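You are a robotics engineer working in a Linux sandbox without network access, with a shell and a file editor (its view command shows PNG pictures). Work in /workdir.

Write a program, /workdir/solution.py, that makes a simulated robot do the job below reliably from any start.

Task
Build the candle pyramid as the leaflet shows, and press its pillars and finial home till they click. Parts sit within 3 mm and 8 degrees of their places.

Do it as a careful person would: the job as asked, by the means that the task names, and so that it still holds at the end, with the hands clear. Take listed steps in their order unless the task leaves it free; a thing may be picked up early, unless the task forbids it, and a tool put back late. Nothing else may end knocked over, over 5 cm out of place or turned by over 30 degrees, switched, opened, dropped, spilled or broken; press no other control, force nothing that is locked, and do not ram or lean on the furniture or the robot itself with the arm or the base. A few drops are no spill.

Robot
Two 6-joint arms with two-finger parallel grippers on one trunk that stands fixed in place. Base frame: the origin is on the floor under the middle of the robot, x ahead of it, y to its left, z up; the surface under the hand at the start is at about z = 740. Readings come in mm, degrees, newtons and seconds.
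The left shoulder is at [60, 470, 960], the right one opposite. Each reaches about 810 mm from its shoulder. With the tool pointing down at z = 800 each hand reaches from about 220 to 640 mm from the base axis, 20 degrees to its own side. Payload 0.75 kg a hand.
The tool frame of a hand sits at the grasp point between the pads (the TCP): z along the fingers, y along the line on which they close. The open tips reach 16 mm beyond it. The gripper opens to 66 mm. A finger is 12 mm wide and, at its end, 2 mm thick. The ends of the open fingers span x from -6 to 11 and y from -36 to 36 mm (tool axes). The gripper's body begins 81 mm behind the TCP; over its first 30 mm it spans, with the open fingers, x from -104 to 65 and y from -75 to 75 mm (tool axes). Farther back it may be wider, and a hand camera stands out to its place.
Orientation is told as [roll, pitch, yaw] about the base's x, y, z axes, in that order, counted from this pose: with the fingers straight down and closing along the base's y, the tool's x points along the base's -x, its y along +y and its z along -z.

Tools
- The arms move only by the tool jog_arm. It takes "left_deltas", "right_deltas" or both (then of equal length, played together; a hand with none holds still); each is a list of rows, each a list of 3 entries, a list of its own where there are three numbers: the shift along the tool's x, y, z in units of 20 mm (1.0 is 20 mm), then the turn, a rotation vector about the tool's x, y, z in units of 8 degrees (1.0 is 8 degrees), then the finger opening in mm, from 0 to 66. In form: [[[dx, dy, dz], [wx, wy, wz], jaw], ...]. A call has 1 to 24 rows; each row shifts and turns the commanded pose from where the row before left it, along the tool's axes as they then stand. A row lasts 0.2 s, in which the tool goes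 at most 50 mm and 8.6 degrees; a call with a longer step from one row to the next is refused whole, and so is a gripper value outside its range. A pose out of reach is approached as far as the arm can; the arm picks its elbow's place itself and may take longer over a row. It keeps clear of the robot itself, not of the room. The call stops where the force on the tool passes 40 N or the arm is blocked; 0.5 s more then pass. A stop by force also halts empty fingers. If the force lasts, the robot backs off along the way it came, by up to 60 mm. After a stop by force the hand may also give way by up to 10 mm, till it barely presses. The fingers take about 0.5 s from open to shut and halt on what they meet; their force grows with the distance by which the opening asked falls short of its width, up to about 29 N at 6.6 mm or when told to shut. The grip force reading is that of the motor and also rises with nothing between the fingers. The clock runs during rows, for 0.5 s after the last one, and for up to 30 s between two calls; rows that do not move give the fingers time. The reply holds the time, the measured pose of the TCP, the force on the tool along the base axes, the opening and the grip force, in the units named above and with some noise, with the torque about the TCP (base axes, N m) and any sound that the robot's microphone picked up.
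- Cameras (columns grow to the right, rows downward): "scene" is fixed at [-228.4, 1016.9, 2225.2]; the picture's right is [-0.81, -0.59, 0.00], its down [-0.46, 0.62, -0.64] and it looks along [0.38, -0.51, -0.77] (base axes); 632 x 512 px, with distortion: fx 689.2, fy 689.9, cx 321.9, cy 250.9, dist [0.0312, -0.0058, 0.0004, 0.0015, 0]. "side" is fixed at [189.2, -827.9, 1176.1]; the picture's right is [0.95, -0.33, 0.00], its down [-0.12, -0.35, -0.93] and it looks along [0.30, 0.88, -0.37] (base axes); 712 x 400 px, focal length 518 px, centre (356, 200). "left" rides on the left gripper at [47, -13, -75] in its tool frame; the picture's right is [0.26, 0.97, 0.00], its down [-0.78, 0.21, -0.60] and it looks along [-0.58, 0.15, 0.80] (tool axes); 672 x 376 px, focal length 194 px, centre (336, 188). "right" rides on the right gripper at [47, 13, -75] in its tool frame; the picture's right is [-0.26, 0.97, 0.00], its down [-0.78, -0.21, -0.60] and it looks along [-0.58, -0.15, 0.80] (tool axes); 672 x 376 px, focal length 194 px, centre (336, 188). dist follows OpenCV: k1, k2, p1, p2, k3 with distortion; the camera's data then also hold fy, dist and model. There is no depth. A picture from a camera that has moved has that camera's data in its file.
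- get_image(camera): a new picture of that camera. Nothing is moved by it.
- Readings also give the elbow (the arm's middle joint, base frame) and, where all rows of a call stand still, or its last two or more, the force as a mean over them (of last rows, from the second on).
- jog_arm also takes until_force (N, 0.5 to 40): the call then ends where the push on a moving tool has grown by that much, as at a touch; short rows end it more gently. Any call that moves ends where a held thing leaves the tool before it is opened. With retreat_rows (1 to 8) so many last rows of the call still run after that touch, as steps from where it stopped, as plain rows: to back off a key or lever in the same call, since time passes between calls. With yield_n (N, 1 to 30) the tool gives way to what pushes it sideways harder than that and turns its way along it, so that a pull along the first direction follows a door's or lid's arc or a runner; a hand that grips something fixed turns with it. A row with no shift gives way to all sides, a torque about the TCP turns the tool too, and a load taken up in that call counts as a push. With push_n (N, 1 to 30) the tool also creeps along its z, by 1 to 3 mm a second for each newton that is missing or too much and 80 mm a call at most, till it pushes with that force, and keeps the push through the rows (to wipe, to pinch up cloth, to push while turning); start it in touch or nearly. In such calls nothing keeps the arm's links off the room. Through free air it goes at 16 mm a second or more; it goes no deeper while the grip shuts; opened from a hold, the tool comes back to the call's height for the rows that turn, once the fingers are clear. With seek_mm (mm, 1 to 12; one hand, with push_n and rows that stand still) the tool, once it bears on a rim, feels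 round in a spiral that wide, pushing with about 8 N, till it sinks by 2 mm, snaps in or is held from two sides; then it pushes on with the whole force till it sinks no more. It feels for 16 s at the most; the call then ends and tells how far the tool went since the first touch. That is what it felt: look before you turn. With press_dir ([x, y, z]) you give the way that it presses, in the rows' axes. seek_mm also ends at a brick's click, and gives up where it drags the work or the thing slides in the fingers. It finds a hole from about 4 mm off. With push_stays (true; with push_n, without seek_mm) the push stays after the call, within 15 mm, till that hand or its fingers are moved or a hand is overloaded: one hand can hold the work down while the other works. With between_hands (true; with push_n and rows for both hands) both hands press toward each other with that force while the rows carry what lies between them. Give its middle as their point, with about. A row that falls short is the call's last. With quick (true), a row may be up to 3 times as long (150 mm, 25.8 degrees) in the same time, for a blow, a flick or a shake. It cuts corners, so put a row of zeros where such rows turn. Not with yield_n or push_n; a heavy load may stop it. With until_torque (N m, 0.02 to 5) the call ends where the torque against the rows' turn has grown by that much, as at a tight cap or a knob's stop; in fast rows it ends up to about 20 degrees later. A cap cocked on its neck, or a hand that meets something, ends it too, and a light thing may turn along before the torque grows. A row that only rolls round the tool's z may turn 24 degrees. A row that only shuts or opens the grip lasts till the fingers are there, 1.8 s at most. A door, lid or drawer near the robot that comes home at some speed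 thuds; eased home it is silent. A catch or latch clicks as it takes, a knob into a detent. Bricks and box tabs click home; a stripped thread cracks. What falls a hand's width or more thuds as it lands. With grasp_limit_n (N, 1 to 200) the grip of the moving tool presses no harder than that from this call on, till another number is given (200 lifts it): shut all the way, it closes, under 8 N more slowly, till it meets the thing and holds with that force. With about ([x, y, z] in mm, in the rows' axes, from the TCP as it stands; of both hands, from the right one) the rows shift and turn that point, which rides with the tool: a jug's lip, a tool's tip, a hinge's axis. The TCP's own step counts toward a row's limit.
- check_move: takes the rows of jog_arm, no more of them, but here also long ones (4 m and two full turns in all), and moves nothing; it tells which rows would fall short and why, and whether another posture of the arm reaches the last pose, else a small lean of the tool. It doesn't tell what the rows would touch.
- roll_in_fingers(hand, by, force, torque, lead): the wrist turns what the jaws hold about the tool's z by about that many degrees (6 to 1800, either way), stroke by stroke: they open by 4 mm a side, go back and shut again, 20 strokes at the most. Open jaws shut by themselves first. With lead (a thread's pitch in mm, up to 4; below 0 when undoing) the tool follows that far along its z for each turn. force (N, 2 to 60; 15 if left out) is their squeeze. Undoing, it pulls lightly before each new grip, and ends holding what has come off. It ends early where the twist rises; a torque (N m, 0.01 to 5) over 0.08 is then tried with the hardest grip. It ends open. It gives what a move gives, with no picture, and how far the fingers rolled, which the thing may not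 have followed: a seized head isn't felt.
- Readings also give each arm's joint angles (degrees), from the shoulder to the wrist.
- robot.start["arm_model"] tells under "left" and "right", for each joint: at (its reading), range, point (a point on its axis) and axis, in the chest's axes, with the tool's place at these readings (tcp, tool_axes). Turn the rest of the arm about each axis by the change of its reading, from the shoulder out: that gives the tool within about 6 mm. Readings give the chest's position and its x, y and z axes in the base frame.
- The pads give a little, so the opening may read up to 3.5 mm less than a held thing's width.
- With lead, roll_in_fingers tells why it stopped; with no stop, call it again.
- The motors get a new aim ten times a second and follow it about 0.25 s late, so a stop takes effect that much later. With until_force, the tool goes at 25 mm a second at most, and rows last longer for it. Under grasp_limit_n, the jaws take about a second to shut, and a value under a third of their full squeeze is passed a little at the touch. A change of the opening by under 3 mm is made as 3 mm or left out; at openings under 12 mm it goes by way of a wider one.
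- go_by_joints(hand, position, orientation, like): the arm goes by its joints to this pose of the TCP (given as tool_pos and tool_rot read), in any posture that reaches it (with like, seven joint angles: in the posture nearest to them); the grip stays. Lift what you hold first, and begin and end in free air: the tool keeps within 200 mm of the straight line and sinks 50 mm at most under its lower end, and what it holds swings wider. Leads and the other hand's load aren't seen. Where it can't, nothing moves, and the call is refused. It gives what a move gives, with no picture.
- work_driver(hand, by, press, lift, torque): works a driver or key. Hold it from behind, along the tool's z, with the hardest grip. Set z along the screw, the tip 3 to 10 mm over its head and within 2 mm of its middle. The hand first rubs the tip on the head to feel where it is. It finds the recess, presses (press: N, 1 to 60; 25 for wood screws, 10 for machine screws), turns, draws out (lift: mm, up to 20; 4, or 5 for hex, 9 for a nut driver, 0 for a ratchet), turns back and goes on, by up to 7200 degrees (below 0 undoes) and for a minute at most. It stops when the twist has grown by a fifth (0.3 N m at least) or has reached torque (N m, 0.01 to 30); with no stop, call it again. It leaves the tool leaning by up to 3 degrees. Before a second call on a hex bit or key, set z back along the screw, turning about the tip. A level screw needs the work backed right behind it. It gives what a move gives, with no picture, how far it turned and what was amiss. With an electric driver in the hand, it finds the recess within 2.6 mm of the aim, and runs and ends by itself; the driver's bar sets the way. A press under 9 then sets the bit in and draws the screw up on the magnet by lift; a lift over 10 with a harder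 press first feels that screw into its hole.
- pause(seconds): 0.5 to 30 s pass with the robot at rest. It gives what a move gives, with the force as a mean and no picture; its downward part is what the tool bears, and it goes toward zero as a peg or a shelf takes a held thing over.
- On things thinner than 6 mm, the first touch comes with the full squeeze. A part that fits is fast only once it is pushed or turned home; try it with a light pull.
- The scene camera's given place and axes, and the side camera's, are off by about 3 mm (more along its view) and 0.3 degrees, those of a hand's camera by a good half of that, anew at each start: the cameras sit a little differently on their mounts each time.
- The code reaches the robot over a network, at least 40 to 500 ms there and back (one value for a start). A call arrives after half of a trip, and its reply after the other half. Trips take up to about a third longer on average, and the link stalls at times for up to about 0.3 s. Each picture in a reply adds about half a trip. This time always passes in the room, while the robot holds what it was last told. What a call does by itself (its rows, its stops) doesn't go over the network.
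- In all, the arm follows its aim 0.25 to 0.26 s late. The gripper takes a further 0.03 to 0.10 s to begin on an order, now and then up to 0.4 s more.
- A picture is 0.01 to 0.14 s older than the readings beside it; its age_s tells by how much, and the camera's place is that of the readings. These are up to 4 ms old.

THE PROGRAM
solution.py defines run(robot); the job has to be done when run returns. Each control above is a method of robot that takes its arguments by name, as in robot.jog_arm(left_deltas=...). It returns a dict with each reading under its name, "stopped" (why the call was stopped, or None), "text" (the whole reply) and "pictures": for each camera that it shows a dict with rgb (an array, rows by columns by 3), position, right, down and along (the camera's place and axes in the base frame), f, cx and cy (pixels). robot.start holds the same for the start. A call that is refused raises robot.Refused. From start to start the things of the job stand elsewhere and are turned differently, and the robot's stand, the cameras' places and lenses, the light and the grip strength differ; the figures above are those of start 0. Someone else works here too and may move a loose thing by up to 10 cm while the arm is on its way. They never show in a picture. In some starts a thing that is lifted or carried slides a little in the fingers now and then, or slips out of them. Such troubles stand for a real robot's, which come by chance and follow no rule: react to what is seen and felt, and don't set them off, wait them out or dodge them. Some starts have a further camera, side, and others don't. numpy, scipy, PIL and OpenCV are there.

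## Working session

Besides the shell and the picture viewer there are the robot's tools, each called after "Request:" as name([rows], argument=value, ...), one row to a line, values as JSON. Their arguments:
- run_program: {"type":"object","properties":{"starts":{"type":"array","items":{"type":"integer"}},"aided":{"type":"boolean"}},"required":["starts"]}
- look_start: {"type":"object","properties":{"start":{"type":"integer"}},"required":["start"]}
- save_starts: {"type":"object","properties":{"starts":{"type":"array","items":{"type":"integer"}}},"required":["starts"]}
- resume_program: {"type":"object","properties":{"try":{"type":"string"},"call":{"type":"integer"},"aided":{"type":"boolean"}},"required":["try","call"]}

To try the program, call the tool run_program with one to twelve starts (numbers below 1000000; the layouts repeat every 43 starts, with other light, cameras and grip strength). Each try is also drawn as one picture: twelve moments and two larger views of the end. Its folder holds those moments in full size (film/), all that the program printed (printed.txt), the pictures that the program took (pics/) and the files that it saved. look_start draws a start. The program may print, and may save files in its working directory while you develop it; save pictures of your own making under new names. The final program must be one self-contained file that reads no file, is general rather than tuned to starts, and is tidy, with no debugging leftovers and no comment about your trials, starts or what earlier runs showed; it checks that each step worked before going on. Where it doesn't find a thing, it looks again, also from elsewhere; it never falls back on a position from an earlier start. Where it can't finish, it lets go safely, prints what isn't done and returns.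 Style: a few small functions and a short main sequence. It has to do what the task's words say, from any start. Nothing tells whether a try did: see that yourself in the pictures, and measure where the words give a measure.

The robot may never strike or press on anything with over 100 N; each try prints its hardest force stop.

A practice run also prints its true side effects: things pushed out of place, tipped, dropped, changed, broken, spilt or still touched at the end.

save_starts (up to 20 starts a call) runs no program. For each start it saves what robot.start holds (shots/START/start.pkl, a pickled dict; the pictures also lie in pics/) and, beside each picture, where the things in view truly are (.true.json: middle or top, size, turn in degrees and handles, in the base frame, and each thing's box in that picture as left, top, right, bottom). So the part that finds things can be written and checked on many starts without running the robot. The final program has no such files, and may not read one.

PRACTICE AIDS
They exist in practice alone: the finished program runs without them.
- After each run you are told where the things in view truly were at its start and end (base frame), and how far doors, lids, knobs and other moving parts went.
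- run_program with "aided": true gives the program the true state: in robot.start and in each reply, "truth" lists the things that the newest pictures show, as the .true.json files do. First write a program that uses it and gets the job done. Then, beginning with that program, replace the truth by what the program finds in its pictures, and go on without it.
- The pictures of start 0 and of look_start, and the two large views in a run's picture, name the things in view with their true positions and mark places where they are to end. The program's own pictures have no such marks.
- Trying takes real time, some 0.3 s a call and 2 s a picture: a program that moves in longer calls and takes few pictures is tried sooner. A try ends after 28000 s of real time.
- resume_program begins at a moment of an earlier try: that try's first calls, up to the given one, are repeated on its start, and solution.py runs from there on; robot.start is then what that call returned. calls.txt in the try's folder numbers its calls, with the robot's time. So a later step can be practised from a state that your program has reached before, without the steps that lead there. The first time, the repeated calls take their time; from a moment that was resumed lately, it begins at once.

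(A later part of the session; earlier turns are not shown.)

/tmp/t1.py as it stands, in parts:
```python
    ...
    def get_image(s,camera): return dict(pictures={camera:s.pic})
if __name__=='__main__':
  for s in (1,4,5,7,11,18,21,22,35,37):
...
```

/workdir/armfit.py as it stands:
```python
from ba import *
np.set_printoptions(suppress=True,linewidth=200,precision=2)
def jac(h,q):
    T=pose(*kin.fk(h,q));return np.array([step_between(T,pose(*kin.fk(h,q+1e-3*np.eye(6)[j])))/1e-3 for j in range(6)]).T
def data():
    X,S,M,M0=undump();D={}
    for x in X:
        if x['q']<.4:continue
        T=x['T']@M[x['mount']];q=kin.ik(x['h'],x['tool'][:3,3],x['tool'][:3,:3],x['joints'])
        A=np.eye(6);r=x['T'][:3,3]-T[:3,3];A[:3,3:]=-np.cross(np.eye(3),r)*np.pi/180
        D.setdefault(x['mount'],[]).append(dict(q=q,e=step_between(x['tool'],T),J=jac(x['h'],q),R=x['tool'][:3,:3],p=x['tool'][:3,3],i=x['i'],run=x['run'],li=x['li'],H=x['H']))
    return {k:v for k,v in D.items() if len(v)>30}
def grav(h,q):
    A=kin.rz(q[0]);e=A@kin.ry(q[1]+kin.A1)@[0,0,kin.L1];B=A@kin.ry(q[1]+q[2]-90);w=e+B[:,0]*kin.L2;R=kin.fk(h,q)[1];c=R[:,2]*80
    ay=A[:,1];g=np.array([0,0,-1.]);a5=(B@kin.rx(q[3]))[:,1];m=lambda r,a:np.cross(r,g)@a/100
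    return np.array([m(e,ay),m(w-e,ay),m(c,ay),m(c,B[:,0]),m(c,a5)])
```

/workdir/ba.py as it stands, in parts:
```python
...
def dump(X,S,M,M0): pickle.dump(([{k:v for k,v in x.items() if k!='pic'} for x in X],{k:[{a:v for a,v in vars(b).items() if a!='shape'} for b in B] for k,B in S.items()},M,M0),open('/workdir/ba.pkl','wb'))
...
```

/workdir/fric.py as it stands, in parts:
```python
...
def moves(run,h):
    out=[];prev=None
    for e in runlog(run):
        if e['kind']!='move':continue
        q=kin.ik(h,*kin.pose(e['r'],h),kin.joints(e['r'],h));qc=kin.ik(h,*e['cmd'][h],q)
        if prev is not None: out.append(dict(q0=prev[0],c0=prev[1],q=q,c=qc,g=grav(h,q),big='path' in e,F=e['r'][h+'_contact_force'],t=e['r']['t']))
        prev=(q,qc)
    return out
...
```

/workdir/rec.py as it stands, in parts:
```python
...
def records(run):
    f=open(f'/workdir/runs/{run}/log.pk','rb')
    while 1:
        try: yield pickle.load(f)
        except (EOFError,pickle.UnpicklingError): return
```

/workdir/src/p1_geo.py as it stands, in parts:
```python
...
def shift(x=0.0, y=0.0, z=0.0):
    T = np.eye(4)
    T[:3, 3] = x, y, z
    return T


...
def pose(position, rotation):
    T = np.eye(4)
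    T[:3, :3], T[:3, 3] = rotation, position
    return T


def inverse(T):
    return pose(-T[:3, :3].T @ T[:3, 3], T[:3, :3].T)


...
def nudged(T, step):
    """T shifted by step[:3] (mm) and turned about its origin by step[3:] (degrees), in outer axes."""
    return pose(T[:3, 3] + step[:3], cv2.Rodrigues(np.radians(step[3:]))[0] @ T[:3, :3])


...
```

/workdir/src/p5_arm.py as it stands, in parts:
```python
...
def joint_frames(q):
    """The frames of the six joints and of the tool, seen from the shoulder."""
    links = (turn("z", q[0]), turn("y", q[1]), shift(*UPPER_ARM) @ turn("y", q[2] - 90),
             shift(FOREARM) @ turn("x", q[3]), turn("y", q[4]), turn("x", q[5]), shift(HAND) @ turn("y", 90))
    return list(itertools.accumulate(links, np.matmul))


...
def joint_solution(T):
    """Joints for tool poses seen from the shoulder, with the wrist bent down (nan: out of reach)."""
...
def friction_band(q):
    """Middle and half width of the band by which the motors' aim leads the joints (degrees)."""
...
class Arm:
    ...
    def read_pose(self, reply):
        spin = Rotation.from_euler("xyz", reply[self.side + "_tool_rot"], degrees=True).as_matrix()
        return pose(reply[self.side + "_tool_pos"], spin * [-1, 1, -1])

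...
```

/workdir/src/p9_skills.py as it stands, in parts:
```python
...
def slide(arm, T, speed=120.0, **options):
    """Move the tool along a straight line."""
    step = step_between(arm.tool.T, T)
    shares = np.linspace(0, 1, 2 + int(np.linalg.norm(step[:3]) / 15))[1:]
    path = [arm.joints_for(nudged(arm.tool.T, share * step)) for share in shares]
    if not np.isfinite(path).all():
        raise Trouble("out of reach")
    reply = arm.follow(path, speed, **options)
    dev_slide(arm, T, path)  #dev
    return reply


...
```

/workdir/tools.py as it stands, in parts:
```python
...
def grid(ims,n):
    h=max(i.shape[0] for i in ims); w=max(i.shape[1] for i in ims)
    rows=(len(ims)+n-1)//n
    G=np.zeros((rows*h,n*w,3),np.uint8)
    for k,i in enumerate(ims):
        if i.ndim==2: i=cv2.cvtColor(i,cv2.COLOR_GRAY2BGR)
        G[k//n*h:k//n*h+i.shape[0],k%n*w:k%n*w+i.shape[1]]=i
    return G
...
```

Request:
run_program(starts=[7,11,5,21,4,18,1])

```text
start 7: the program ran to its end; ended at 186 s after 139 calls; force stops 0; side effects: none; picture: runs/010_start7/film.png
truly, at the start (base frame, mm): pyramid base middle [482.0, 101.0, 755.0], turned 28.0 degrees; turntable middle [317.0, -141.0, 769.0], turned 95.0 degrees; wooden fir middle [315.0, -254.0, 776.0], turned 91.0 degrees; toadstool middle [410.0, -282.0, 770.0], turned -123.0 degrees; snowman middle [525.0, -181.0, 774.0], turned -118.0 degrees; pyramid candle middle [494.0, -91.0, 782.0], turned -92.0 degrees; pyramid candle middle [491.0, -153.0, 782.0], turned -92.0 degrees; pyramid candle middle [489.0, -215.0, 782.0], turned -92.0 degrees; pyramid candle middle [486.0, -277.0, 782.0], turned -92.0 degrees; brass spindle middle [568.0, -284.0, 817.0], turned -92.0 degrees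; yoke middle [520.0, 365.0, 761.0], turned 0.0 degrees; rotor hub middle [329.0, 304.0, 762.0], turned -60.0 degrees; vane middle [320.0, 476.0, 752.0], turned -69.0 degrees; vane middle [388.0, 470.0, 766.0], turned -90.0 degrees; vane middle [436.0, 470.0, 766.0], turned -90.0 degrees; vane middle [484.0, 470.0, 766.0], turned -90.0 degrees
truly, at the end (base frame, mm): pyramid base middle [359.0, 59.0, 755.0], turned -33.0 degrees; turntable middle [359.0, 59.0, 777.0], turned 40.0 degrees; wooden fir middle [389.0, 50.0, 806.0], turned -162.0 degrees; toadstool middle [351.0, 89.0, 800.0], turned -153.0 degrees; snowman middle [337.0, 37.0, 804.0], turned 14.0 degrees; pyramid candle middle [494.0, -91.0, 782.0], turned -92.0 degrees; pyramid candle middle [491.0, -153.0, 782.0], turned -92.0 degrees; pyramid candle middle [489.0, -215.0, 782.0], turned -92.0 degrees; pyramid candle middle [486.0, -277.0, 782.0], turned -92.0 degrees; brass spindle middle [568.0, -284.0, 817.0], turned -92.0 degrees; yoke middle [520.0, 365.0, 761.0], turned 0.0 degrees; rotor hub middle [329.0, 304.0, 762.0], turned -60.0 degrees; vane middle [320.0, 476.0, 752.0], turned -69.0 degrees; vane middle [388.0, 470.0, 766.0], turned -90.0 degrees; vane middle [436.0, 470.0, 766.0], turned -90.0 degrees; vane middle [484.0, 470.0, 766.0], turned -90.0 degrees
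ok 185.1

start 11: the program ran to its end; ended at 188 s after 137 calls; force stops 0; side effects: none; picture: runs/010_start11/film.png
truly, at the start (base frame, mm): pyramid base middle [534.0, 48.0, 755.0], turned -103.0 degrees; turntable middle [369.0, -148.0, 769.0], turned -98.0 degrees; wooden fir middle [368.0, -275.0, 776.0], turned 20.0 degrees; toadstool middle [513.0, -481.0, 750.0], turned 56.0 degrees; snowman middle [449.0, -249.0, 774.0], turned 13.0 degrees; pyramid candle middle [546.0, -149.0, 782.0], turned -94.0 degrees; pyramid candle middle [542.0, -210.0, 782.0], turned -94.0 degrees; pyramid candle middle [537.0, -272.0, 782.0], turned -94.0 degrees; pyramid candle middle [533.0, -334.0, 782.0], turned -94.0 degrees; brass spindle middle [614.0, -344.0, 817.0], turned -94.0 degrees; yoke middle [591.0, 322.0, 761.0], turned -2.0 degrees; rotor hub middle [650.0, 223.0, 761.0], turned 83.0 degrees; vane middle [343.0, 244.0, 750.0], turned -103.0 degrees; vane middle [365.0, 481.0, 750.0], turned 83.0 degrees; vane middle [510.0, 429.0, 766.0], turned -92.0 degrees; vane middle [558.0, 428.0, 766.0], turned -92.0 degrees
truly, at the end (base frame, mm): pyramid base middle [409.0, 50.0, 755.0], turned -57.0 degrees; turntable middle [409.0, 50.0, 777.0], turned -142.0 degrees; wooden fir middle [432.0, 71.0, 806.0], turned -22.0 degrees; toadstool middle [380.0, 59.0, 800.0], turned 12.0 degrees; snowman middle [416.0, 20.0, 804.0], turned -21.0 degrees; pyramid candle middle [546.0, -149.0, 782.0], turned -94.0 degrees; pyramid candle middle [542.0, -210.0, 782.0], turned -94.0 degrees; pyramid candle middle [537.0, -272.0, 782.0], turned -94.0 degrees; pyramid candle middle [533.0, -334.0, 782.0], turned -94.0 degrees; brass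 spindle middle [614.0, -344.0, 817.0], turned -94.0 degrees; yoke middle [591.0, 322.0, 761.0], turned -2.0 degrees; rotor hub middle [650.0, 223.0, 761.0], turned 83.0 degrees; vane middle [343.0, 244.0, 750.0], turned -103.0 degrees; vane middle [365.0, 481.0, 750.0], turned 83.0 degrees; vane middle [510.0, 429.0, 766.0], turned -92.0 degrees; vane middle [558.0, 428.0, 766.0], turned -92.0 degrees
ok 187.1

start 5: the program ran to its end; ended at 176 s after 141 calls; force stops 0; side effects: none; picture: runs/010_start5/film.png
truly, at the start (base frame, mm): pyramid base middle [551.0, 45.0, 755.0], turned -87.0 degrees; turntable middle [372.0, -228.0, 769.0], turned -143.0 degrees; wooden fir middle [604.0, -292.0, 776.0], turned -88.0 degrees; toadstool middle [439.0, -328.0, 770.0], turned -135.0 degrees; snowman middle [488.0, -348.0, 774.0], turned -118.0 degrees; pyramid candle middle [527.0, -150.0, 782.0], turned -82.0 degrees; pyramid candle middle [536.0, -211.0, 782.0], turned -82.0 degrees; pyramid candle middle [544.0, -273.0, 782.0], turned -82.0 degrees; pyramid candle middle [553.0, -334.0, 782.0], turned -82.0 degrees; brass spindle middle [635.0, -327.0, 817.0], turned -82.0 degrees; yoke middle [568.0, 331.0, 761.0], turned -2.0 degrees; rotor hub middle [360.0, 244.0, 761.0], turned 132.0 degrees; vane middle [365.0, 383.0, 754.0], turned -71.0 degrees; vane middle [440.0, 441.0, 766.0], turned -92.0 degrees; vane middle [488.0, 439.0, 766.0], turned -92.0 degrees; vane middle [536.0, 437.0, 766.0], turned -92.0 degrees
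truly, at the end (base frame, mm): pyramid base middle [407.0, 25.0, 755.0], turned -57.0 degrees; turntable middle [371.0, -229.0, 769.0], turned -143.0 degrees; wooden fir middle [604.0, -292.0, 776.0], turned -88.0 degrees; toadstool middle [438.0, -328.0, 770.0], turned -135.0 degrees; snowman middle [488.0, -349.0, 774.0], turned -118.0 degrees; pyramid candle middle [485.0, 16.0, 790.0], turned -42.0 degrees; pyramid candle middle [329.0, 34.0, 790.0], turned -71.0 degrees; pyramid candle middle [384.0, -50.0, 790.0], turned -41.0 degrees; pyramid candle middle [430.0, 100.0, 790.0], turned -86.0 degrees; brass spindle middle [635.0, -328.0, 817.0], turned -82.0 degrees; yoke middle [568.0, 331.0, 761.0], turned -2.0 degrees; rotor hub middle [360.0, 244.0, 761.0], turned 132.0 degrees; vane middle [365.0, 383.0, 754.0], turned -71.0 degrees; vane middle [440.0, 441.0, 766.0], turned -92.0 degrees; vane middle [488.0, 439.0, 766.0], turned -92.0 degrees; vane middle [536.0, 437.0, 766.0], turned -92.0 degrees
ok 175.7

start 21: the program ran to its end; ended at 184 s after 139 calls; force stops 0; side effects: none; picture: runs/010_start21/film.png
truly, at the start (base frame, mm): pyramid base middle [461.0, 51.0, 755.0], turned -94.0 degrees; turntable middle [332.0, -132.0, 769.0], turned -34.0 degrees; wooden fir middle [523.0, -298.0, 776.0], turned -1.0 degrees; toadstool middle [376.0, -353.0, 770.0], turned -108.0 degrees; snowman middle [326.0, -274.0, 774.0], turned -90.0 degrees; pyramid candle middle [423.0, -156.0, 782.0], turned -91.0 degrees; pyramid candle middle [422.0, -218.0, 782.0], turned -91.0 degrees; pyramid candle middle [421.0, -280.0, 782.0], turned -91.0 degrees; pyramid candle middle [421.0, -342.0, 782.0], turned -91.0 degrees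; brass spindle middle [503.0, -347.0, 817.0], turned -91.0 degrees; yoke middle [476.0, 332.0, 761.0], turned 2.0 degrees; rotor hub middle [257.0, 324.0, 760.0], turned 114.0 degrees; vane middle [292.0, 430.0, 766.0], turned -88.0 degrees; vane middle [340.0, 432.0, 766.0], turned -88.0 degrees; vane middle [388.0, 434.0, 766.0], turned -88.0 degrees; vane middle [436.0, 436.0, 766.0], turned -88.0 degrees
truly, at the end (base frame, mm): pyramid base middle [381.0, 33.0, 755.0], turned -57.0 degrees; turntable middle [332.0, -132.0, 769.0], turned -34.0 degrees; wooden fir middle [523.0, -298.0, 776.0], turned -1.0 degrees; toadstool middle [376.0, -353.0, 770.0], turned -108.0 degrees; snowman middle [326.0, -274.0, 774.0], turned -90.0 degrees; pyramid candle middle [458.0, 24.0, 790.0], turned -129.0 degrees; pyramid candle middle [404.0, 107.0, 790.0], turned -12.0 degrees; pyramid candle middle [303.0, 42.0, 790.0], turned 2.0 degrees; pyramid candle middle [358.0, -41.0, 791.0], turned -117.0 degrees; brass spindle middle [503.0, -347.0, 817.0], turned -91.0 degrees; yoke middle [476.0, 332.0, 761.0], turned 2.0 degrees; rotor hub middle [257.0, 324.0, 760.0], turned 114.0 degrees; vane middle [292.0, 430.0, 766.0], turned -88.0 degrees; vane middle [340.0, 432.0, 766.0], turned -88.0 degrees; vane middle [388.0, 434.0, 766.0], turned -88.0 degrees; vane middle [436.0, 436.0, 766.0], turned -88.0 degrees
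ok 183.7

start 4: the program ran to its end; ended at 260 s after 176 calls; force stops 0; side effects: none; picture: runs/010_start4/film.png
truly, at the start (base frame, mm): pyramid base middle [486.0, 120.0, 755.0], turned -105.0 degrees; turntable middle [325.0, -98.0, 769.0], turned 134.0 degrees; wooden fir middle [305.0, -213.0, 768.0], turned 100.0 degrees; toadstool middle [366.0, -250.0, 770.0], turned -161.0 degrees; snowman middle [518.0, -325.0, 766.0], turned 130.0 degrees; pyramid candle middle [495.0, -90.0, 782.0], turned -90.0 degrees; pyramid candle middle [495.0, -152.0, 782.0], turned -90.0 degrees; pyramid candle middle [495.0, -214.0, 782.0], turned -90.0 degrees; pyramid candle middle [495.0, -276.0, 782.0], turned -90.0 degrees; brass spindle middle [577.0, -280.0, 817.0], turned -90.0 degrees; yoke middle [522.0, 375.0, 761.0], turned 0.0 degrees; rotor hub middle [334.0, 328.0, 762.0], turned 75.0 degrees; vane middle [305.0, 487.0, 752.0], turned -98.0 degrees; vane middle [391.0, 481.0, 766.0], turned -90.0 degrees; vane middle [439.0, 481.0, 766.0], turned -90.0 degrees; vane middle [487.0, 480.0, 766.0], turned -90.0 degrees
truly, at the end (base frame, mm): pyramid base middle [323.0, 95.0, 755.0], turned -35.0 degrees; turntable middle [324.0, 94.0, 777.0], turned -162.0 degrees; wooden fir middle [305.0, -213.0, 768.0], turned 100.0 degrees; toadstool middle [369.0, -252.0, 770.0], turned -161.0 degrees; snowman middle [518.0, -325.0, 766.0], turned 130.0 degrees; pyramid candle middle [496.0, -91.0, 782.0], turned -89.0 degrees; pyramid candle middle [497.0, -153.0, 782.0], turned -89.0 degrees; pyramid candle middle [497.0, -215.0, 782.0], turned -90.0 degrees; pyramid candle middle [498.0, -277.0, 782.0], turned -90.0 degrees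; brass spindle middle [578.0, -284.0, 816.0], turned -94.0 degrees; yoke middle [389.0, 70.0, 775.0], turned -31.0 degrees; rotor hub middle [333.0, 329.0, 762.0], turned 74.0 degrees; vane middle [304.0, 487.0, 752.0], turned -98.0 degrees; vane middle [390.0, 481.0, 766.0], turned -90.0 degrees; vane middle [438.0, 480.0, 766.0], turned -90.0 degrees; vane middle [486.0, 480.0, 766.0], turned -90.0 degrees
ok 259.5

start 18: the program ran to its end; ended at 271 s after 201 calls; force stops 0; side effects: none; picture: runs/010_start18/film.png
truly, at the start (base frame, mm): pyramid base middle [551.0, -45.0, 755.0], turned -81.0 degrees; turntable middle [395.0, -259.0, 769.0], turned -49.0 degrees; wooden fir middle [367.0, -409.0, 776.0], turned -123.0 degrees; toadstool middle [429.0, -405.0, 770.0], turned -61.0 degrees; snowman middle [413.0, -531.0, 751.0], turned 0.0 degrees; pyramid candle middle [539.0, -244.0, 782.0], turned -89.0 degrees; pyramid candle middle [541.0, -306.0, 782.0], turned -89.0 degrees; pyramid candle middle [542.0, -368.0, 782.0], turned -89.0 degrees; pyramid candle middle [544.0, -430.0, 782.0], turned -89.0 degrees; brass spindle middle [626.0, -431.0, 817.0], turned -89.0 degrees; yoke middle [576.0, 214.0, 761.0], turned 2.0 degrees; rotor hub middle [374.0, 172.0, 762.0], turned -175.0 degrees; vane middle [342.0, 264.0, 750.0], turned -98.0 degrees; vane middle [440.0, 314.0, 766.0], turned -88.0 degrees; vane middle [488.0, 316.0, 766.0], turned -88.0 degrees; vane middle [536.0, 317.0, 766.0], turned -88.0 degrees
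truly, at the end (base frame, mm): pyramid base middle [415.0, 6.0, 755.0], turned -23.0 degrees; turntable middle [415.0, 5.0, 777.0], turned 46.0 degrees; wooden fir middle [367.0, -409.0, 776.0], turned -123.0 degrees; toadstool middle [429.0, -405.0, 770.0], turned -61.0 degrees; snowman middle [413.0, -531.0, 751.0], turned 0.0 degrees; pyramid candle middle [539.0, -244.0, 782.0], turned -89.0 degrees; pyramid candle middle [541.0, -306.0, 782.0], turned -89.0 degrees; pyramid candle middle [542.0, -368.0, 782.0], turned -89.0 degrees; pyramid candle middle [544.0, -430.0, 782.0], turned -89.0 degrees; brass spindle middle [609.0, 80.0, 749.0], turned 126.0 degrees; yoke middle [408.0, -63.0, 769.0], turned 20.0 degrees; rotor hub middle [378.0, -41.0, 785.0], turned -172.0 degrees; vane middle [342.0, 264.0, 750.0], turned -98.0 degrees; vane middle [440.0, 314.0, 766.0], turned -88.0 degrees; vane middle [488.0, 316.0, 766.0], turned -88.0 degrees; vane middle [536.0, 317.0, 766.0], turned -88.0 degrees
ok 271.4

start 1: the program ran to its end; ended at 52 s after 34 calls; force stops 0; side effects: pyramid base is still touched; picture: runs/010_start1/film.png
truly, at the start (base frame, mm): pyramid base middle [573.0, -31.0, 755.0], turned -4.0 degrees; turntable middle [424.0, -242.0, 769.0], turned 117.0 degrees; wooden fir middle [353.0, -369.0, 768.0], turned -66.0 degrees; toadstool middle [520.0, -458.0, 770.0], turned 27.0 degrees; snowman middle [530.0, -395.0, 774.0], turned -170.0 degrees; pyramid candle middle [561.0, -255.0, 782.0], turned -89.0 degrees; pyramid candle middle [562.0, -317.0, 782.0], turned -89.0 degrees; pyramid candle middle [563.0, -379.0, 782.0], turned -89.0 degrees; pyramid candle middle [564.0, -441.0, 782.0],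 turned -89.0 degrees; brass spindle middle [646.0, -444.0, 817.0], turned -89.0 degrees; yoke middle [570.0, 215.0, 761.0], turned 0.0 degrees; rotor hub middle [409.0, 130.0, 762.0], turned 97.0 degrees; vane middle [338.0, 382.0, 749.0], turned -152.0 degrees; vane middle [438.0, 320.0, 766.0], turned -90.0 degrees; vane middle [486.0, 320.0, 766.0], turned -90.0 degrees; vane middle [534.0, 320.0, 766.0], turned -90.0 degrees
truly, at the end (base frame, mm): pyramid base middle [458.0, -46.0, 755.0], turned -29.0 degrees; turntable middle [424.0, -242.0, 769.0], turned 117.0 degrees; wooden fir middle [353.0, -369.0, 768.0], turned -66.0 degrees; toadstool middle [520.0, -458.0, 770.0], turned 27.0 degrees; snowman middle [530.0, -395.0, 774.0], turned -170.0 degrees; pyramid candle middle [561.0, -255.0, 782.0], turned -89.0 degrees; pyramid candle middle [562.0, -317.0, 782.0], turned -89.0 degrees; pyramid candle middle [563.0, -379.0, 782.0], turned -89.0 degrees; pyramid candle middle [564.0, -441.0, 782.0], turned -89.0 degrees; brass spindle middle [646.0, -444.0, 817.0], turned -89.0 degrees; yoke middle [570.0, 215.0, 761.0], turned 0.0 degrees; rotor hub middle [409.0, 130.0, 762.0], turned 97.0 degrees; vane middle [338.0, 382.0, 749.0], turned -152.0 degrees; vane middle [438.0, 320.0, 766.0], turned -90.0 degrees; vane middle [486.0, 320.0, 766.0], turned -90.0 degrees; vane middle [534.0, 320.0, 766.0], turned -90.0 degrees
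ok 51.6
```

```bash
cd /workdir/runs; cut -c1-230 010_start1/out.txt | tail -32; echo; sed -n '/STEP 9/,/STEP 12/p' 010_start18/out.txt | cut -c1-250
```

```text
[25 30 160] right board [0.63, 0.59, 0.67, 0.66, 0.66, 0.58]
[25 30 160] left board [0.69, 0.62, 0.59, 0.64, 0.64, 0.57]
[25 30 161] found base [593. -18. 756.] [ 0. -0.  1.]
[25 30 163] found turntable [ 432. -240.  769.] [0.01 0.   1.  ]
[25 30 164] found hub [416. 132. 763.] [-0.  0.  1.]
[25 30 165] found vane [345. 384. 750.] [ 0.06 -0.97  0.24]
[25 30 165] found fir [ 361. -366.  769.] [ 0. -0.  1.]
[25 30 165] found toadstool [ 528. -455.  770.] [0. 0. 1.]
[25 30 166] found snowman [ 538. -392.  774.] [ 0.01 -0.    1.  ]
[25 30 166] found finial [612. 176. 758.] [ 1.   -0.    0.07]
[25 30 166] STEP 0
[25 30 167] PLAN base right 2.62 grip [13.    0.   22.52] [ 0.33  0.37 -0.87] 11 q [40. 60. 51.  4. 39. -7.] [ 59.  43.  86. -38.  35.  72.]
[27 42 226]   pick base (852, 0.466214397045152) [ 15.68   9.23 -30.78  -0.33  -0.21  -0.34]
[29 44 236]   pick base (904, 0.43860165597900924) [  6.86   6.88 -11.36   0.35  -0.23  -0.16]
[30 45 244]   close [-0.29  1.58  1.07 -0.11 -0.22 -0.07]
[31 47 253]   width 21.6 21.4
[33 48 266]   held (799, 0.5211022006574885) [-0.18 -0.15  1.07  0.29 -1.37  0.08] 21.6
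[34 52 290] >> stopped in row 7 (right hand): the arm was blocked; the commanded pose is now the measured one stops so far: 1 stopped in row 7 (right hand): the arm was blocked; the commanded pose is now the measured one
[34 52 290] TROUBLE base stopped in row 7 (right hand): the arm was blocked; the commanded pose is now the measured one

[71 100 668] STEP 9
[71 100 668] PLAN pillar right 0.18 grip [48.36  0.   90.94] [ 0.47  0.   -0.88] 12 q [22. 38. 76. -2. 38.  8.] [47. 33. 83. -2. 36.  6.]
[73 103 689]   pick pillar (208, 0.569829337487989) [ 14.73   6.68 -32.87   0.07  -0.11  -0.  ]
[75 105 701]   pick pillar (233, 0.5363114528546659) [  7.07   2.43 -15.85  -0.26   0.13  -0.18]
[76 106 709]   close [ 0.27 -0.66 -0.74 -0.    0.19  0.21]
[77 108 718]   width 13.5 16
[79 109 734] confirm pillar 218 0.4 -> 222 0.42
[79 109 734]   held (218, 0.4036420237651122) [-1.29 -0.06  0.89  0.05 -0.95 -0.04] 13.5
[81 112 761]   held (210, 0.42292155738252935) [-0.12 -0.01  0.21 -0.02  0.19  0.  ] 13.5
[81 112 761]   hover [ 0.89  1.05 33.37  0.23  0.2   0.31]
[82 114 769]   aimed [-0.2  -0.81 20.99 -0.04  0.29  0.33]
[83 114 772]    doubted ('finial', 32, 0.2)
[83 114 772]   held (207, 0.4623816662915585) [-0.08 -0.    0.14  0.    0.1   0.02] 13.5
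[83 114 772]   hover [-0.56 -0.75 20.51 -0.19  0.44  0.31]
[84 115 783]   aimed [ 0.18 -0.36 16.05 -0.22  0.11  0.21]
[85 115 785]    doubted ('finial', 26, 0.24)
[85 115 785]   held (206, 0.45204855511866354) [-0.09  0.01  0.1  -0.    0.06  0.04] 13.5
[85 115 785]   hover [-0.13 -0.51 15.86 -0.23  0.17  0.25]
[86 117 799]   aimed [-1.18  1.1  12.84  0.04  0.01  0.19]
[87 117 802]    doubted ('finial', 25, 0.14)
[87 117 802]   held (206, 0.44343669357714505) [-0.03  0.01  0.05  0.03  0.13  0.1 ] 13.5
[87 117 802]   hover [-1.69  0.73 12.89 -0.06  0.12  0.09]
[88 119 815]   aimed [ 0.92 -0.08 15.22 -0.24 -0.08  0.12]
[89 119 817]    doubted ('finial', 30, 0.22)
[89 119 817]   held (206, 0.44890653982631246) [-0.06  0.02  0.12 -0.02  0.03  0.04] 13.5
[89 119 817]   hover [ 0.87 -0.27 15.52 -0.2  -0.02  0.07]
[90 122 832]   down [ 1.34  0.31  0.05  0.48 -0.59 -0.21] [0.4 0.3 4.9]
[91 122 835]    doubted ('finial', 20, 0.23)
[91 122 835]   held (203, 0.4217037109549776) [-0.07  0.09  0.06 -0.07  0.01  0.15] 13.5
[91 122 835]   seen [ 0.87  0.18  0.02  0.57 -0.46 -0.25]
[92 126 873] >> None heard: snap
[92 126 873]   pushed [ 11.67  10.88 -32.23   2.47  -2.14  -0.16] [ 0.9 -0.1 16.2]
[93 126 877]    doubted ('base', 531, 0.23) ('pillar', 131, 0.09)
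[93 126 877] confirm pillar 131 0.09 -> 147 0.21
[93 126 877] TROUBLE pillar it slipped out of the fingers
[93 126 877] STEP 10
[93 126 877] PLAN pillar right 0.22 grip [48.36  0.   90.94] [ 0.47  0.   -0.88] 12 q [15. 33. 85. -9. 35. 20.] [47. 33. 83. -2. 36.  6.]
[94 130 906]   astray [ 0.3   1.12  2.09 -2.77  0.07  1.78]
[95 130 908]   pick pillar (204, 0.5535565065264111) [28.44  6.69 -8.3   2.47 -2.44 -0.03]
[97 131 921]    doubted ('candle', 22, 0.24)
[97 131 921]   pick pillar (233, 0.5366046485970595) [  7.3   -0.79 -14.86  -0.13   0.11  -0.07]
[98 133 932]   close [ 2.33 -0.03  1.33 -0.01  0.24 -0.31]
[99 135 939]   width 13.8 16
[101 136 952]   held (223, 0.4325018089623899) [-0.5   0.18  0.39 -0.25 -0.31 -0.02] 13.8
[103 139 976]    doubted ('base', 325, 0.05) ('turntable', 103, 0.1)
[103 139 976] confirm pillar 217 0.39 -> 216 0.4
[103 139 976]   held (217, 0.3850830881318631) [ 0.05 -0.24 -0.04  0.45  0.17  0.03] 13.8
[103 139 976]   hover [ 3.94 -3.42 37.8  -0.53 -0.11 -0.67]
[104 141 988]   aimed [ 3.02 -2.28 22.84  0.03 -0.06 -0.04]
[105 141 990]    doubted ('base', 389, 0.05) ('turntable', 155, 0.08) ('finial', 44, 0.29)
[105 141 990] confirm pillar 213 0.37 -> 225 0.27
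[105 141 990]   held (213, 0.366965139133649) [-0.03 -0.08  0.04  0.1   0.04 -0.09] 13.8
[105 141 990]   hover [ 2.83 -2.53 22.9  -0.13 -0.06 -0.05]
[106 143 1001]   aimed [ 1.34 -2.11 16.31 -0.09  0.28 -0.25]
[107 143 1003]    doubted ('base', 406, 0.06) ('turntable', 192, 0.07)
[107 143 1003] confirm pillar 209 0.37 -> 224 0.25
[107 143 1003]   held (209, 0.36509568958095306) [-0.02 -0.05  0.07  0.05  0.05 -0.08] 13.8
[107 143 1003]   hover [ 1.38 -2.74 16.17 -0.22  0.26 -0.21]
[108 145 1016]   aimed [ 1.98 -1.22 14.85 -0.04 -0.02 -0.11]
[109 145 1019]    doubted ('base', 404, 0.06) ('turntable', 196, 0.06) ('finial', 42, 0.25)
[109 145 1019] confirm pillar 211 0.35 -> 215 0.34
[109 145 1019]   held (211, 0.352933677468408) [-0.04  0.03  0.08 -0.04  0.03 -0.02] 13.8
[109 145 1019]   hover [ 1.65 -1.69 14.61 -0.04  0.04 -0.04]
[110 147 1031]   aimed [ 1.87 -1.13 14.72  0.02 -0.04 -0.05]
[111 147 1033]    doubted ('base', 405, 0.06) ('turntable', 195, 0.07)
[111 147 1034] confirm pillar 209 0.37 -> 221 0.26
[111 147 1034]   held (209, 0.3744346168663227) [ 0.    0.05 -0.05  0.01 -0.04  0.09] 13.8
[111 147 1034]   hover [ 1.36 -1.57 14.77  0.03  0.03 -0.08]
[112 150 1051]   down [ 9.16  5.63 14.23  1.42 -1.67 -0.38] [-4.6 -6.6 19.5]
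[113 150 1055]    doubted ('base', 357, 0.05) ('turntable', 122, 0.05)
[113 150 1055] confirm pillar 218 0.31 -> 232 0.29
[113 150 1055]   held (218, 0.3058763301148203) [ 0.44 -0.24 -0.2   0.23  0.91 -0.17] 13.8
[113 150 1055]   seen [ 8.1   3.88 14.16  0.55 -1.12 -0.38]
[114 154 1083] >> stopped in row 2 (right hand): it sank and bears again, or is held from two sides; the commanded pose is now the measured one the right tool went since the first touch: [-6.1, 0.1, -14.8] stopped in row 2 (right hand): it sank and b
[114 154 1083]   sought [ 1.89  3.3  -0.74 -0.01 -0.94  0.14] [-1.  -0.8  3.8]
[115 154 1086]    doubted ('base', 423, 0.06) ('turntable', 265, 0.06) ('finial', 28, 0.18)
[115 154 1086] confirm pillar 209 0.28 -> 207 0.39
[115 154 1086]   held (207, 0.39426513141328556) [ 2.36  0.01 -1.21 -0.89  4.63 -1.33] 13.8
[115 154 1086]   seen [-4.38 -2.12 -0.47 -3.04  2.61  1.81]
[116 158 1114]   pushed [14.86 13.07 -3.51  0.12 -1.29  2.6 ] [ -8.6 -10.2  26.9]
[117 158 1117]    doubted ('base', 332, 0.05) ('turntable', 97, 0.04) ('pillar', 213, 0.17)
[117 158 1117] confirm pillar 213 0.17 -> 240 0.38
[117 158 1117]   held (240, 0.3752116448884969) [ 2.51  0.33 -5.61  0.3   4.25  0.69] 13.5
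[117 158 1117]   seen [ 6.68  6.43  0.08 -2.59  2.08  1.97]
[118 160 1132]   opened [ -8.12  -6.24 -37.28  -2.46   2.94  -0.43]
[119 162 1139]   astray [ 0.99  3.85  1.26  0.76 -0.28  0.85]
[120 162 1141]    doubted ('base', 729, 0.04) ('turntable', 497, 0.02)
[120 162 1141] PUT pillar (221, 0.43074107264231604) [ 7.16  6.81 -0.4  -2.22  1.51  1.94] base [407.46 -11.4  -32.84]
[120 162 1141] STEP 11
[120 162 1142] PLAN yoke left 0.9 grip [-21.56   0.     7.02] [ 0.07  0.   -1.  ] 10 q [-29.  53.  61.   4.  64. -28.] [-55.  47.  51.   1.  79. -19.]
[123 170 1179]    doubted ('finial', 116, 0.14)
[123 170 1179]   pick yoke (386, 0.6213205317231938) [  4.76   0.16 -32.41  -0.31  -0.53   0.33]
[125 173 1192]    doubted ('finial', 144, 0.14)
[125 173 1192]   pick yoke (432, 0.6224378113506006) [  1.11  -2.36 -13.14  -0.34  -0.27   0.04]
[126 176 1203]   close [-0.66  0.04 -2.93  0.14  0.01  0.11]
[127 177 1212]   width 14.8 16
[129 178 1230]    doubted ('finial', 120, 0.14)
[129 178 1230]   held (404, 0.680873594704196) [-0.35  0.31 -0.14 -0.08 -0.19 -0.53] 14.8
[131 182 1256]    doubted ('base', 575, 0.04) ('turntable', 114, 0.06)
[131 182 1256]   held (345, 0.5938752419749376) [-0.07  0.07  0.17 -0.47 -0.16  0.05] 14.8
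[131 182 1256]   hover [-4.37 -0.87 30.91  0.19  0.13 -0.02]
[132 184 1266]   aimed [ 1.05  1.74 18.16  0.02  0.08 -0.11]
[133 184 1268]    doubted ('base', 558, 0.04) ('turntable', 132, 0.05)
[133 184 1268]   held (345, 0.5837462048340741) [-0.03  0.05  0.09 -0.23 -0.06  0.01] 14.8
[133 184 1268]   hover [ 0.82  1.71 18.14  0.21 -0.08 -0.07]
[134 185 1277]   aimed [-1.17  1.76  9.13  0.63  0.69  0.01]
[135 185 1279]    doubted ('base', 566, 0.04) ('turntable', 134, 0.05)
[135 185 1279]   held (339, 0.5675231890573015) [-0.02  0.03  0.08 -0.15 -0.    0.01] 14.8
[135 185 1279]   hover [-1.27  1.89  9.2   0.7   0.62 -0.04]
[136 187 1288]   aimed [-0.84  1.15 13.72  0.09  0.23 -0.01]
[137 187 1290]    doubted ('base', 571, 0.03) ('turntable', 132, 0.05)
[137 187 1290]   held (339, 0.5903267211639142) [-0.    0.02  0.05 -0.13 -0.01  0.01] 14.8
[137 187 1290]   hover [-1.04  1.26 13.88  0.16  0.17 -0.05]
[138 189 1300]   aimed [-0.48  0.44 11.93  0.06  0.12 -0.03]
[139 189 1302]    doubted ('base', 573, 0.03) ('turntable', 132, 0.05)
[139 189 1302]   held (342, 0.5727124557457447) [-0.    0.02  0.04 -0.09  0.01  0.01] 14.8
[139 189 1302]   hover [-0.41  0.61 12.27  0.16  0.08  0.02]
[140 191 1314]   down [ 0.36 -0.58 -4.23 -0.25 -0.25  0.06] [ 0.7 -0.9  3. ]
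[141 191 1316]    doubted ('base', 586, 0.04) ('turntable', 146, 0.06)
[141 191 1316]   held (316, 0.5417070823877331) [ 0.03 -0.1  -0.89 -0.31 -2.2   0.25] 14.8
[141 191 1316]   seen [ 0.29 -0.62 -3.24 -1.23 -2.25 -0.2 ]
[142 193 1327]   opened [-0.52  0.82 -2.17  0.25  0.08 -0.03]
[144 194 1335]    doubted ('base', 594, 0.03) ('turntable', 160, 0.06) ('pillar', 61, 0.01) ('yoke', 314, 0.03)
[144 194 1335] confirm yoke 314 0.03 -> 341 0.1
[144 194 1335] PUT yoke (314, 0.02797188976025673) [ 0.29 -0.62 -3.24 -1.23 -2.25 -0.2 ] base [407.25 -11.6  -32.89]
[144 194 1335] STEP 12
```

```bash
cd /workdir/runs; sed -n '/STEP 0/,/STEP 3/p' 010_start7/out.txt | cut -c1-200; grep -h "PUT\|sought\|>>" 010_start{7,11,5,21}/out.txt | cut -c1-260
```

```text
[25 30 164] STEP 0
[25 30 164] PLAN base left 1.05 grip [ 4.51  0.   25.61] [-0.14  0.1  -0.98] 11 q [-43.  49.  69.   8.  54. -39.] [-53.  39.  89.  -3.  43.  19.]
[27 42 213]   pick base (926, 0.5225371196436901) [  7.76   2.15 -33.26   0.1   -0.42   0.27]
[29 44 224]   pick base (915, 0.5196009510245287) [  3.34  -1.19 -15.49  -0.18  -0.26   0.12]
[30 46 232]   close [-0.64 -1.53 -0.35  0.31 -0.35 -0.08]
[31 48 240]   width 21.4 21.4
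[33 49 253]   held (826, 0.5106325245579865) [-0.84  0.22  0.47  0.39 -0.89  0.51] 21.4
[35 53 281]   held (841, 0.4673863499387043) [-0.26  0.08  0.06  0.06 -1.33 -0.24] 21.4
[35 53 281]   hover [ 0.79  2.13 15.66 -0.96  0.18  0.29]
[36 55 294]   aimed [-3.29  2.92  5.33  0.45  0.66 -0.01]
[37 55 298]   held (845, 0.4785429699760455) [-0.04  0.05  0.01  0.03 -0.08 -0.08] 21.4
[37 55 298]   hover [-3.03  3.21  5.27  0.36  0.68  0.11]
[38 57 308]   aimed [-1.19  1.57  1.05  0.19  0.3   0.13]
[39 57 311]   held (842, 0.5153851690624229) [-0.04  0.03  0.05 -0.01  0.02 -0.04] 21.4
[39 57 311]   hover [-1.1   1.57  0.89  0.15  0.34  0.19]
[40 59 327]   aimed [ 0.77 -0.33  1.96  0.07 -0.16  0.02]
[41 59 331]   held (844, 0.5098183494071925) [-0.04  0.04  0.04 -0.04 -0.06 -0.02] 21.4
[41 59 331]   hover [ 0.55 -0.03  1.95 -0.03 -0.16  0.06]
[42 61 343]   aimed [-0.59 -0.23  0.63  0.1   0.15  0.11]
[43 61 346]   held (844, 0.5160487921244026) [-0.02  0.02  0.01  0.02  0.08  0.01] 21.4
[43 61 346]   hover [-0.97  0.14  0.77  0.14  0.28  0.14]
[44 63 359]   down [ 0.07 -1.01 -0.43 -0.25 -0.07  0.22] [-2.6  2.1  9. ]
[45 63 362]   held (843, 0.5231366184660102) [ 0.06 -0.03 -0.03  0.29  0.37  0.17] 21.4
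[45 63 362]   seen [-0.27 -0.73 -0.17 -0.    0.37 -0.01]
[46 66 383]   opened [ 0.2  -0.15 -0.21  0.04 -0.13 -0.06]
[48 68 396] PUT base (905, 0.5472267769986369) [-0.15 -0.74 -0.    0.    0.   -0.08] base [359.85  59.26 -33.08]
[48 68 396] STEP 1
[48 68 396] PLAN turntable right 0.74 grip [ 9.65  0.   33.64] [ 0.28  0.   -0.96] 12 q [ 46.  26. 111.  22.  38. -88.] [62. 50. 61. -3. 51.  4.]
[51 75 434]   pick turntable (407, 0.6970487355182233) [ -4.76   8.18 -34.39   0.39   0.93  -0.4 ]
[53 77 446]   pick turntable (401, 0.6391753166445325) [ -1.82   5.72 -13.88   0.34  -0.56  -0.18]
[54 79 452]   close [-1.17  0.53 -0.11  0.03 -0.08  0.02]
[55 80 461]   width 13.9 15.2
[57 82 475]   held (390, 0.4992329678013951) [-0.72 -0.04  0.3  -0.12 -0.24  0.9 ] 13.9
[59 85 499]   held (390, 0.4545982898442307) [-0.06 -0.04  0.09  0.07 -0.22  0.06] 13.9
[59 85 499]   hover [ 1.54 -1.89 31.76  0.34  0.34 -0.13]
[60 86 508]   aimed [-0.72  1.7  21.09  0.13 -0.05  0.3 ]
[61 86 511]   held (390, 0.48219944638945317) [ 0.03 -0.01  0.06  0.05  0.14  0.08] 13.9
[61 86 511]   hover [-0.88  1.58 20.93 -0.05  0.01  0.3 ]
[62 88 519]   aimed [ 1.09 -0.44 15.84 -0.15  0.12  0.01]
[63 88 521]   held (393, 0.46481020397717265) [-0.01 -0.02  0.05  0.11  0.02  0.02] 13.9
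[63 88 521]   hover [ 1.05 -0.39 15.49 -0.17  0.13 -0.08]
[64 90 531]   aimed [-0.76  1.01 14.5  -0.01  0.03 -0.13]
[65 90 534]   held (393, 0.46324885061202453) [-0.01 -0.01  0.03  0.04 -0.01 -0.03] 13.9
[65 90 534]   hover [-0.71  1.   14.59 -0.03  0.1  -0.12]
[66 92 543]   aimed [-0.35 -0.3  13.75 -0.1   0.06 -0.02]
[67 92 545]   held (392, 0.4682028673881885) [-0.02 -0.01  0.03  0.04 -0.05 -0.04] 13.9
[67 92 545]   hover [-0.18 -0.33 13.74 -0.07  0.02 -0.03]
[68 94 560]   down [ 0.43 -0.53 -1.54 -0.15  0.05  0.2 ] [-3.  -4.2  8.8]
[69 94 563]   held (395, 0.45348725576891863) [ 0.03 -0.03 -0.01  0.09  0.07  0.09] 13.9
[69 94 563]   seen [ 0.32 -0.29 -1.71 -0.27  0.04  0.08]
[70 96 578]   opened [ 0.57  0.64 -3.    0.37 -0.22  0.09]
[72 98 593] PUT turntable (378, 0.6224911040001136) [ 0.41 -0.45 -1.49 -0.11 -0.46  0.98] base [358.6   58.89 -33.4 ]
[72 98 593] STEP 2
[72 98 594] PLAN fir right 0.82 grip [13.83  0.   31.06] [ 0.41  0.   -0.91] 12 q [ 56.  19. 128. -42.  38. 121.] [ 56.  46.  69.   8.  42. -23.]
[74 102 613]   pick fir (77, 0.6964697771708661) [ 11.23  -7.13 -31.42  -0.87   0.29  -0.3 ]
[76 103 625]   pick fir (87, 0.6934005240196541) [  4.45  -4.97 -15.55  -0.53  -0.28   1.03]
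[77 105 633]   close [ 0.12  0.94  0.3   0.06 -0.05 -0.25]
[78 106 645]   width 18.5 18.2
[80 108 660]    doubted ('snowman', 32, 0.1) ('pillar', 22, 0.0)
[80 108 660]   held (81, 0.7464349232346407) [ 0.26  0.03 -0.62 -1.28 -0.84  0.44] 18.5
[82 113 700]    doubted ('right board', 108, 0.18)
[82 113 700]   held (80, 0.6073076889610022) [ 0.11 -0.01 -0.15 -0.03 -0.17  0.08] 18.2
[82 113 700]   hover [-0.67 -2.23 22.84 -0.69  0.21 -0.12]
[83 115 711]   aimed [-0.4  -0.36 16.87 -0.1  -0.01 -0.09]
[84 115 714]    doubted ('right board', 105, 0.16)
[84 115 714]   held (80, 0.6522759437098486) [ 0.05 -0.01 -0.07 -0.   -0.2  -0.08] 18.2
[84 115 714]   hover [-0.22 -0.56 16.86 -0.12 -0.1   0.03]
[85 117 727]   aimed [-0.18 -0.17 12.45 -0.05 -0.12  0.14]
[86 117 730]    doubted ('right board', 106, 0.17)
[86 117 730]   held (80, 0.6406628983538779) [ 0.03 -0.   -0.02  0.02 -0.07  0.03] 18.2
[86 117 730]   hover [-0.15 -0.53 12.15 -0.09 -0.11  0.08]
[87 120 744]   aimed [-0.76  0.48 10.87  0.18  0.19  0.29]
[88 120 747]    doubted ('right board', 99, 0.16)
[88 120 747]   held (80, 0.6348211831307153) [ 0.02 -0.01 -0.02  0.06 -0.02  0.04] 18.2
[88 120 747]   hover [-0.29 -0.09 10.97  0.13  0.18  0.19]
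[89 122 761]   down [ 1.37  0.39 -0.89  0.23 -0.19 -0.21] [-1.4 -3.4  6.9]
[90 122 765]    doubted ('right board', 89, 0.14)
[90 122 765]   held (66, 0.6327871474799533) [-0.03  0.   -0.13 -0.17 -0.07  0.14] 18.2
[90 122 765]   seen [ 1.16  0.42 -0.71  0.3  -0.04 -0.23]
[91 124 781]   opened [-1.74 -0.92 -5.52 -0.26 -0.01 -0.02]
[93 126 793] PUT fir (68, 0.7117887027904263) [ 0.49  0.46 -0.6   1.06  1.51 -0.27] base [358.68  58.82 -33.23]
[93 126 793] STEP 3
[48 68 396] PUT base (905, 0.5472267769986369) [-0.15 -0.74 -0.    0.    0.   -0.08] base [359.85  59.26 -33.08]
[72 98 593] PUT turntable (378, 0.6224911040001136) [ 0.41 -0.45 -1.49 -0.11 -0.46  0.98] base [358.6   58.89 -33.4 ]
[93 126 793] PUT fir (68, 0.7117887027904263) [ 0.49  0.46 -0.6   1.06  1.51 -0.27] base [358.68  58.82 -33.23]
[116 153 974] PUT toadstool (60, 0.720664067712247) [ 0.03  1.05 -1.5  -0.5   0.46  0.51] base [358.33  58.81 -32.99]
[139 185 1173] PUT snowman (85, 0.588428576756037) [ 0.26  0.81 -0.77  0.23 -0.62 -0.12] base [358.32  58.88 -33.16]
[48 69 423] PUT base (854, 0.48303686909893573) [ 1.16 -0.59 -0.   -0.    0.   -0.09] base [409.16  47.41 122.91]
[72 102 654] PUT turntable (472, 0.6333021028296469) [ 0.18  0.35 -1.76 -0.17 -0.01 -3.6 ] base [409.38  48.03 123.04]
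[93 129 863] PUT fir (73, 0.7453718120505605) [ 0.62  0.84  0.16  0.48 -0.52  0.15] base [409.43  48.82 122.96]
[116 160 1055] PUT toadstool (62, 0.6383117643022714) [ 1.49  1.51 -1.01  1.18 -0.75 -0.13] base [408.79  49.22 123.04]
[137 187 1221] PUT snowman (83, 0.5948207991295559) [ 2.05  0.85 -1.98 -0.49  0.27 -0.45] base [409.14  48.62 123.26]
[48 64 363] PUT base (822, 0.5136887375888913) [ 1.26 -0.95 -0.   -0.   -0.   -0.24] base [409.26  23.05 -57.24]
[72 94 560] PUT candle (58, 0.6807809441819139) [ 0.99  1.29 -1.7  -0.23  0.4  -0.28] base [409.45  23.94 -57.81]
[95 120 740] PUT candle (54, 0.7854584629513172) [ 0.42  0.31 -1.93 -0.35  0.54  0.04] base [409.84  23.68 -57.07]
[118 147 922] PUT candle (53, 0.7923543730431776) [ 0.87  0.67 -2.15 -0.04  0.06  0.51] base [409.89  23.26 -56.98]
[141 176 1084] PUT candle (59, 0.6963793673322358) [ 0.73  0.82 -1.64 -0.49  0.68  0.29] base [409.55  24.14 -56.99]
[48 60 352] PUT base (834, 0.5154894469032036) [ 0.66 -0.71 -0.    0.    0.    0.14] base [378.66  29.29 123.14]
[72 91 546] PUT candle (56, 0.7226673870673243) [ 1.18  0.82 -1.95  0.08 -0.13  0.38] base [378.8   30.51 122.84]
[93 131 862] >> None the right tool went since the first touch: [-0.5, 0.2, -2.1]
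[93 131 862]   sought [ 2.56  2.59 -3.8   0.61 -1.08 -0.29] [-1.9 -1.9  6. ]
[97 135 890] PUT candle (60, 0.6968016111308304) [ 4.76  5.3  -1.26  3.63 -2.57 -0.32] base [379.28  32.41 123.39]
[120 162 1043] PUT candle (53, 0.7720763123527312) [ 0.64  0.48 -1.37  0.43 -0.08 -0.3 ] base [379.38  33.29 122.86]
[139 184 1168] PUT candle (48, 0.7554065957620991) [ 0.56  0.64 -1.65  0.19  0.04  0.14] base [379.63  33.71 122.96]
```

```bash
cd /tmp; export OMP_NUM_THREADS=1 OPENBLAS_NUM_THREADS=1; cat /workdir/fric.py | head -30; cat > t15.py <<'E'
from t1 import *
def moves(run):
    """every jog: side, q before, q after, aim before, aim after, force"""
    out=[];cmd={};q={};ok={}
    for r in records(run):
        if r['name']=='start':
            for h in SHOULDERS:
                q[h]=qof(r['reply'],h);cmd[h]=joint_frames(q[h]+friction_band(q[h])[0])[-1];ok[h]=True
        if r['name']=='jog_arm' and 'reply' in r:
            h='left' if 'left_deltas' in r['args'] else 'right';A=[joint_solution(cmd[h])]
            for d,w,o in r['args'][h+'_deltas']:
                cmd[h]=cmd[h]@nudged(np.eye(4),np.r_[np.array(d)*20,np.array(w)*8]);A.append(joint_solution(cmd[h]))
            q1=qof(r['reply'],h)
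            if r['reply']['stopped'] or 'push_n' in r['args'] or 'out of reach' in r['reply']['text']: ok[h]=False
            if ok[h]: out.append(dict(h=h,q0=q[h],q1=q1,A=np.array(A),f=np.array(r['reply'][h+'_contact_force']),m=np.array(r['reply'][h+'_moment']),n=r['n'],run=run,w=r['reply'][h+'_width'],o=o))
            q[h]=q1
    return out
def qof(r,h):
    spin=Rotation.from_euler('xyz',r[h+'_tool_rot'],degrees=True).as_matrix()
    return joint_solution(inverse(shift(*SHOULDERS[h]))@pose(r[h+'_tool_pos'],spin*[-1,1,-1]))
if __name__=='__main__':
    M=[m for s in (7,11,5,21,4,18,1) for m in moves(f'010_start{s}')];pickle.dump(M,open('/tmp/moves.pkl','wb'))
    ims=[]
    for j in range(6):
        im=np.full((330,440,3),255,'u1');cv2.line(im,(220,0),(220,330),(200,200,200));cv2.line(im,(0,165),(440,165),(200,200,200));ys=[.5,2,1.5,.7,1,.5][j]
        for m in M:
            if m['f'][2]>5.5: continue
            d=m['A'][-1,j]-m['A'][0,j];e=m['A'][-1,j]-m['q1'][j];e0=m['A'][0,j]-m['q0'][j]
            if abs(d)<1e-6: continue
            x=np.sign(d)*np.log10(1+abs(d)/.05)/3.3
            cv2.circle(im,(int(220+220*x),int(165-165*e/ys)),2,(0,0,220) if e0>friction_band(m['q0'])[0][j] else (220,0,0),-1)
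        cv2.putText(im,'J%d +-%.1f'%(j+1,ys),(5,20),0,.6,(0,0,0));ims.append(im)
    cv2.imwrite('/workdir/v/a.png',grid(ims,3))
E
python3 t15.py
```

```text
from armfit import *
def moves(run,h):
    out=[];prev=None
    for e in runlog(run):
        if e['kind']!='move':continue
        q=kin.ik(h,*kin.pose(e['r'],h),kin.joints(e['r'],h));qc=kin.ik(h,*e['cmd'][h],q)
        if prev is not None: out.append(dict(q0=prev[0],c0=prev[1],q=q,c=qc,g=grav(h,q),big='path' in e,F=e['r'][h+'_contact_force'],t=e['r']['t']))
        prev=(q,qc)
    return out
def scatter(xs,ys,cs,title,w=470,h=330):
    im=np.full((h,w,3),255,'u1');x0,x1,y0,y1=min(xs),max(xs),min(ys),max(ys)
    P=lambda x,y:(int(20+(x-x0)/(x1-x0+1e-9)*(w-40)),int(h-20-(y-y0)/(y1-y0+1e-9)*(h-50)))
    cv2.line(im,P(x0,0),P(x1,0),(200,200,200));cv2.line(im,P(0,y0),P(0,y1),(200,200,200))
    for x,y,c in zip(xs,ys,cs):cv2.circle(im,P(x,y),2,c,-1)
    cv2.putText(im,'%s x %.2f..%.2f y %.2f..%.2f'%(title,x0,x1,y0,y1),(5,15),0,.5,(0,0,0));return im
COL=[(255,0,0),(0,160,0),(0,0,255),(0,170,200),(200,0,200),(0,0,0),(120,120,120),(200,200,0),(0,100,255),(100,0,100)]
```

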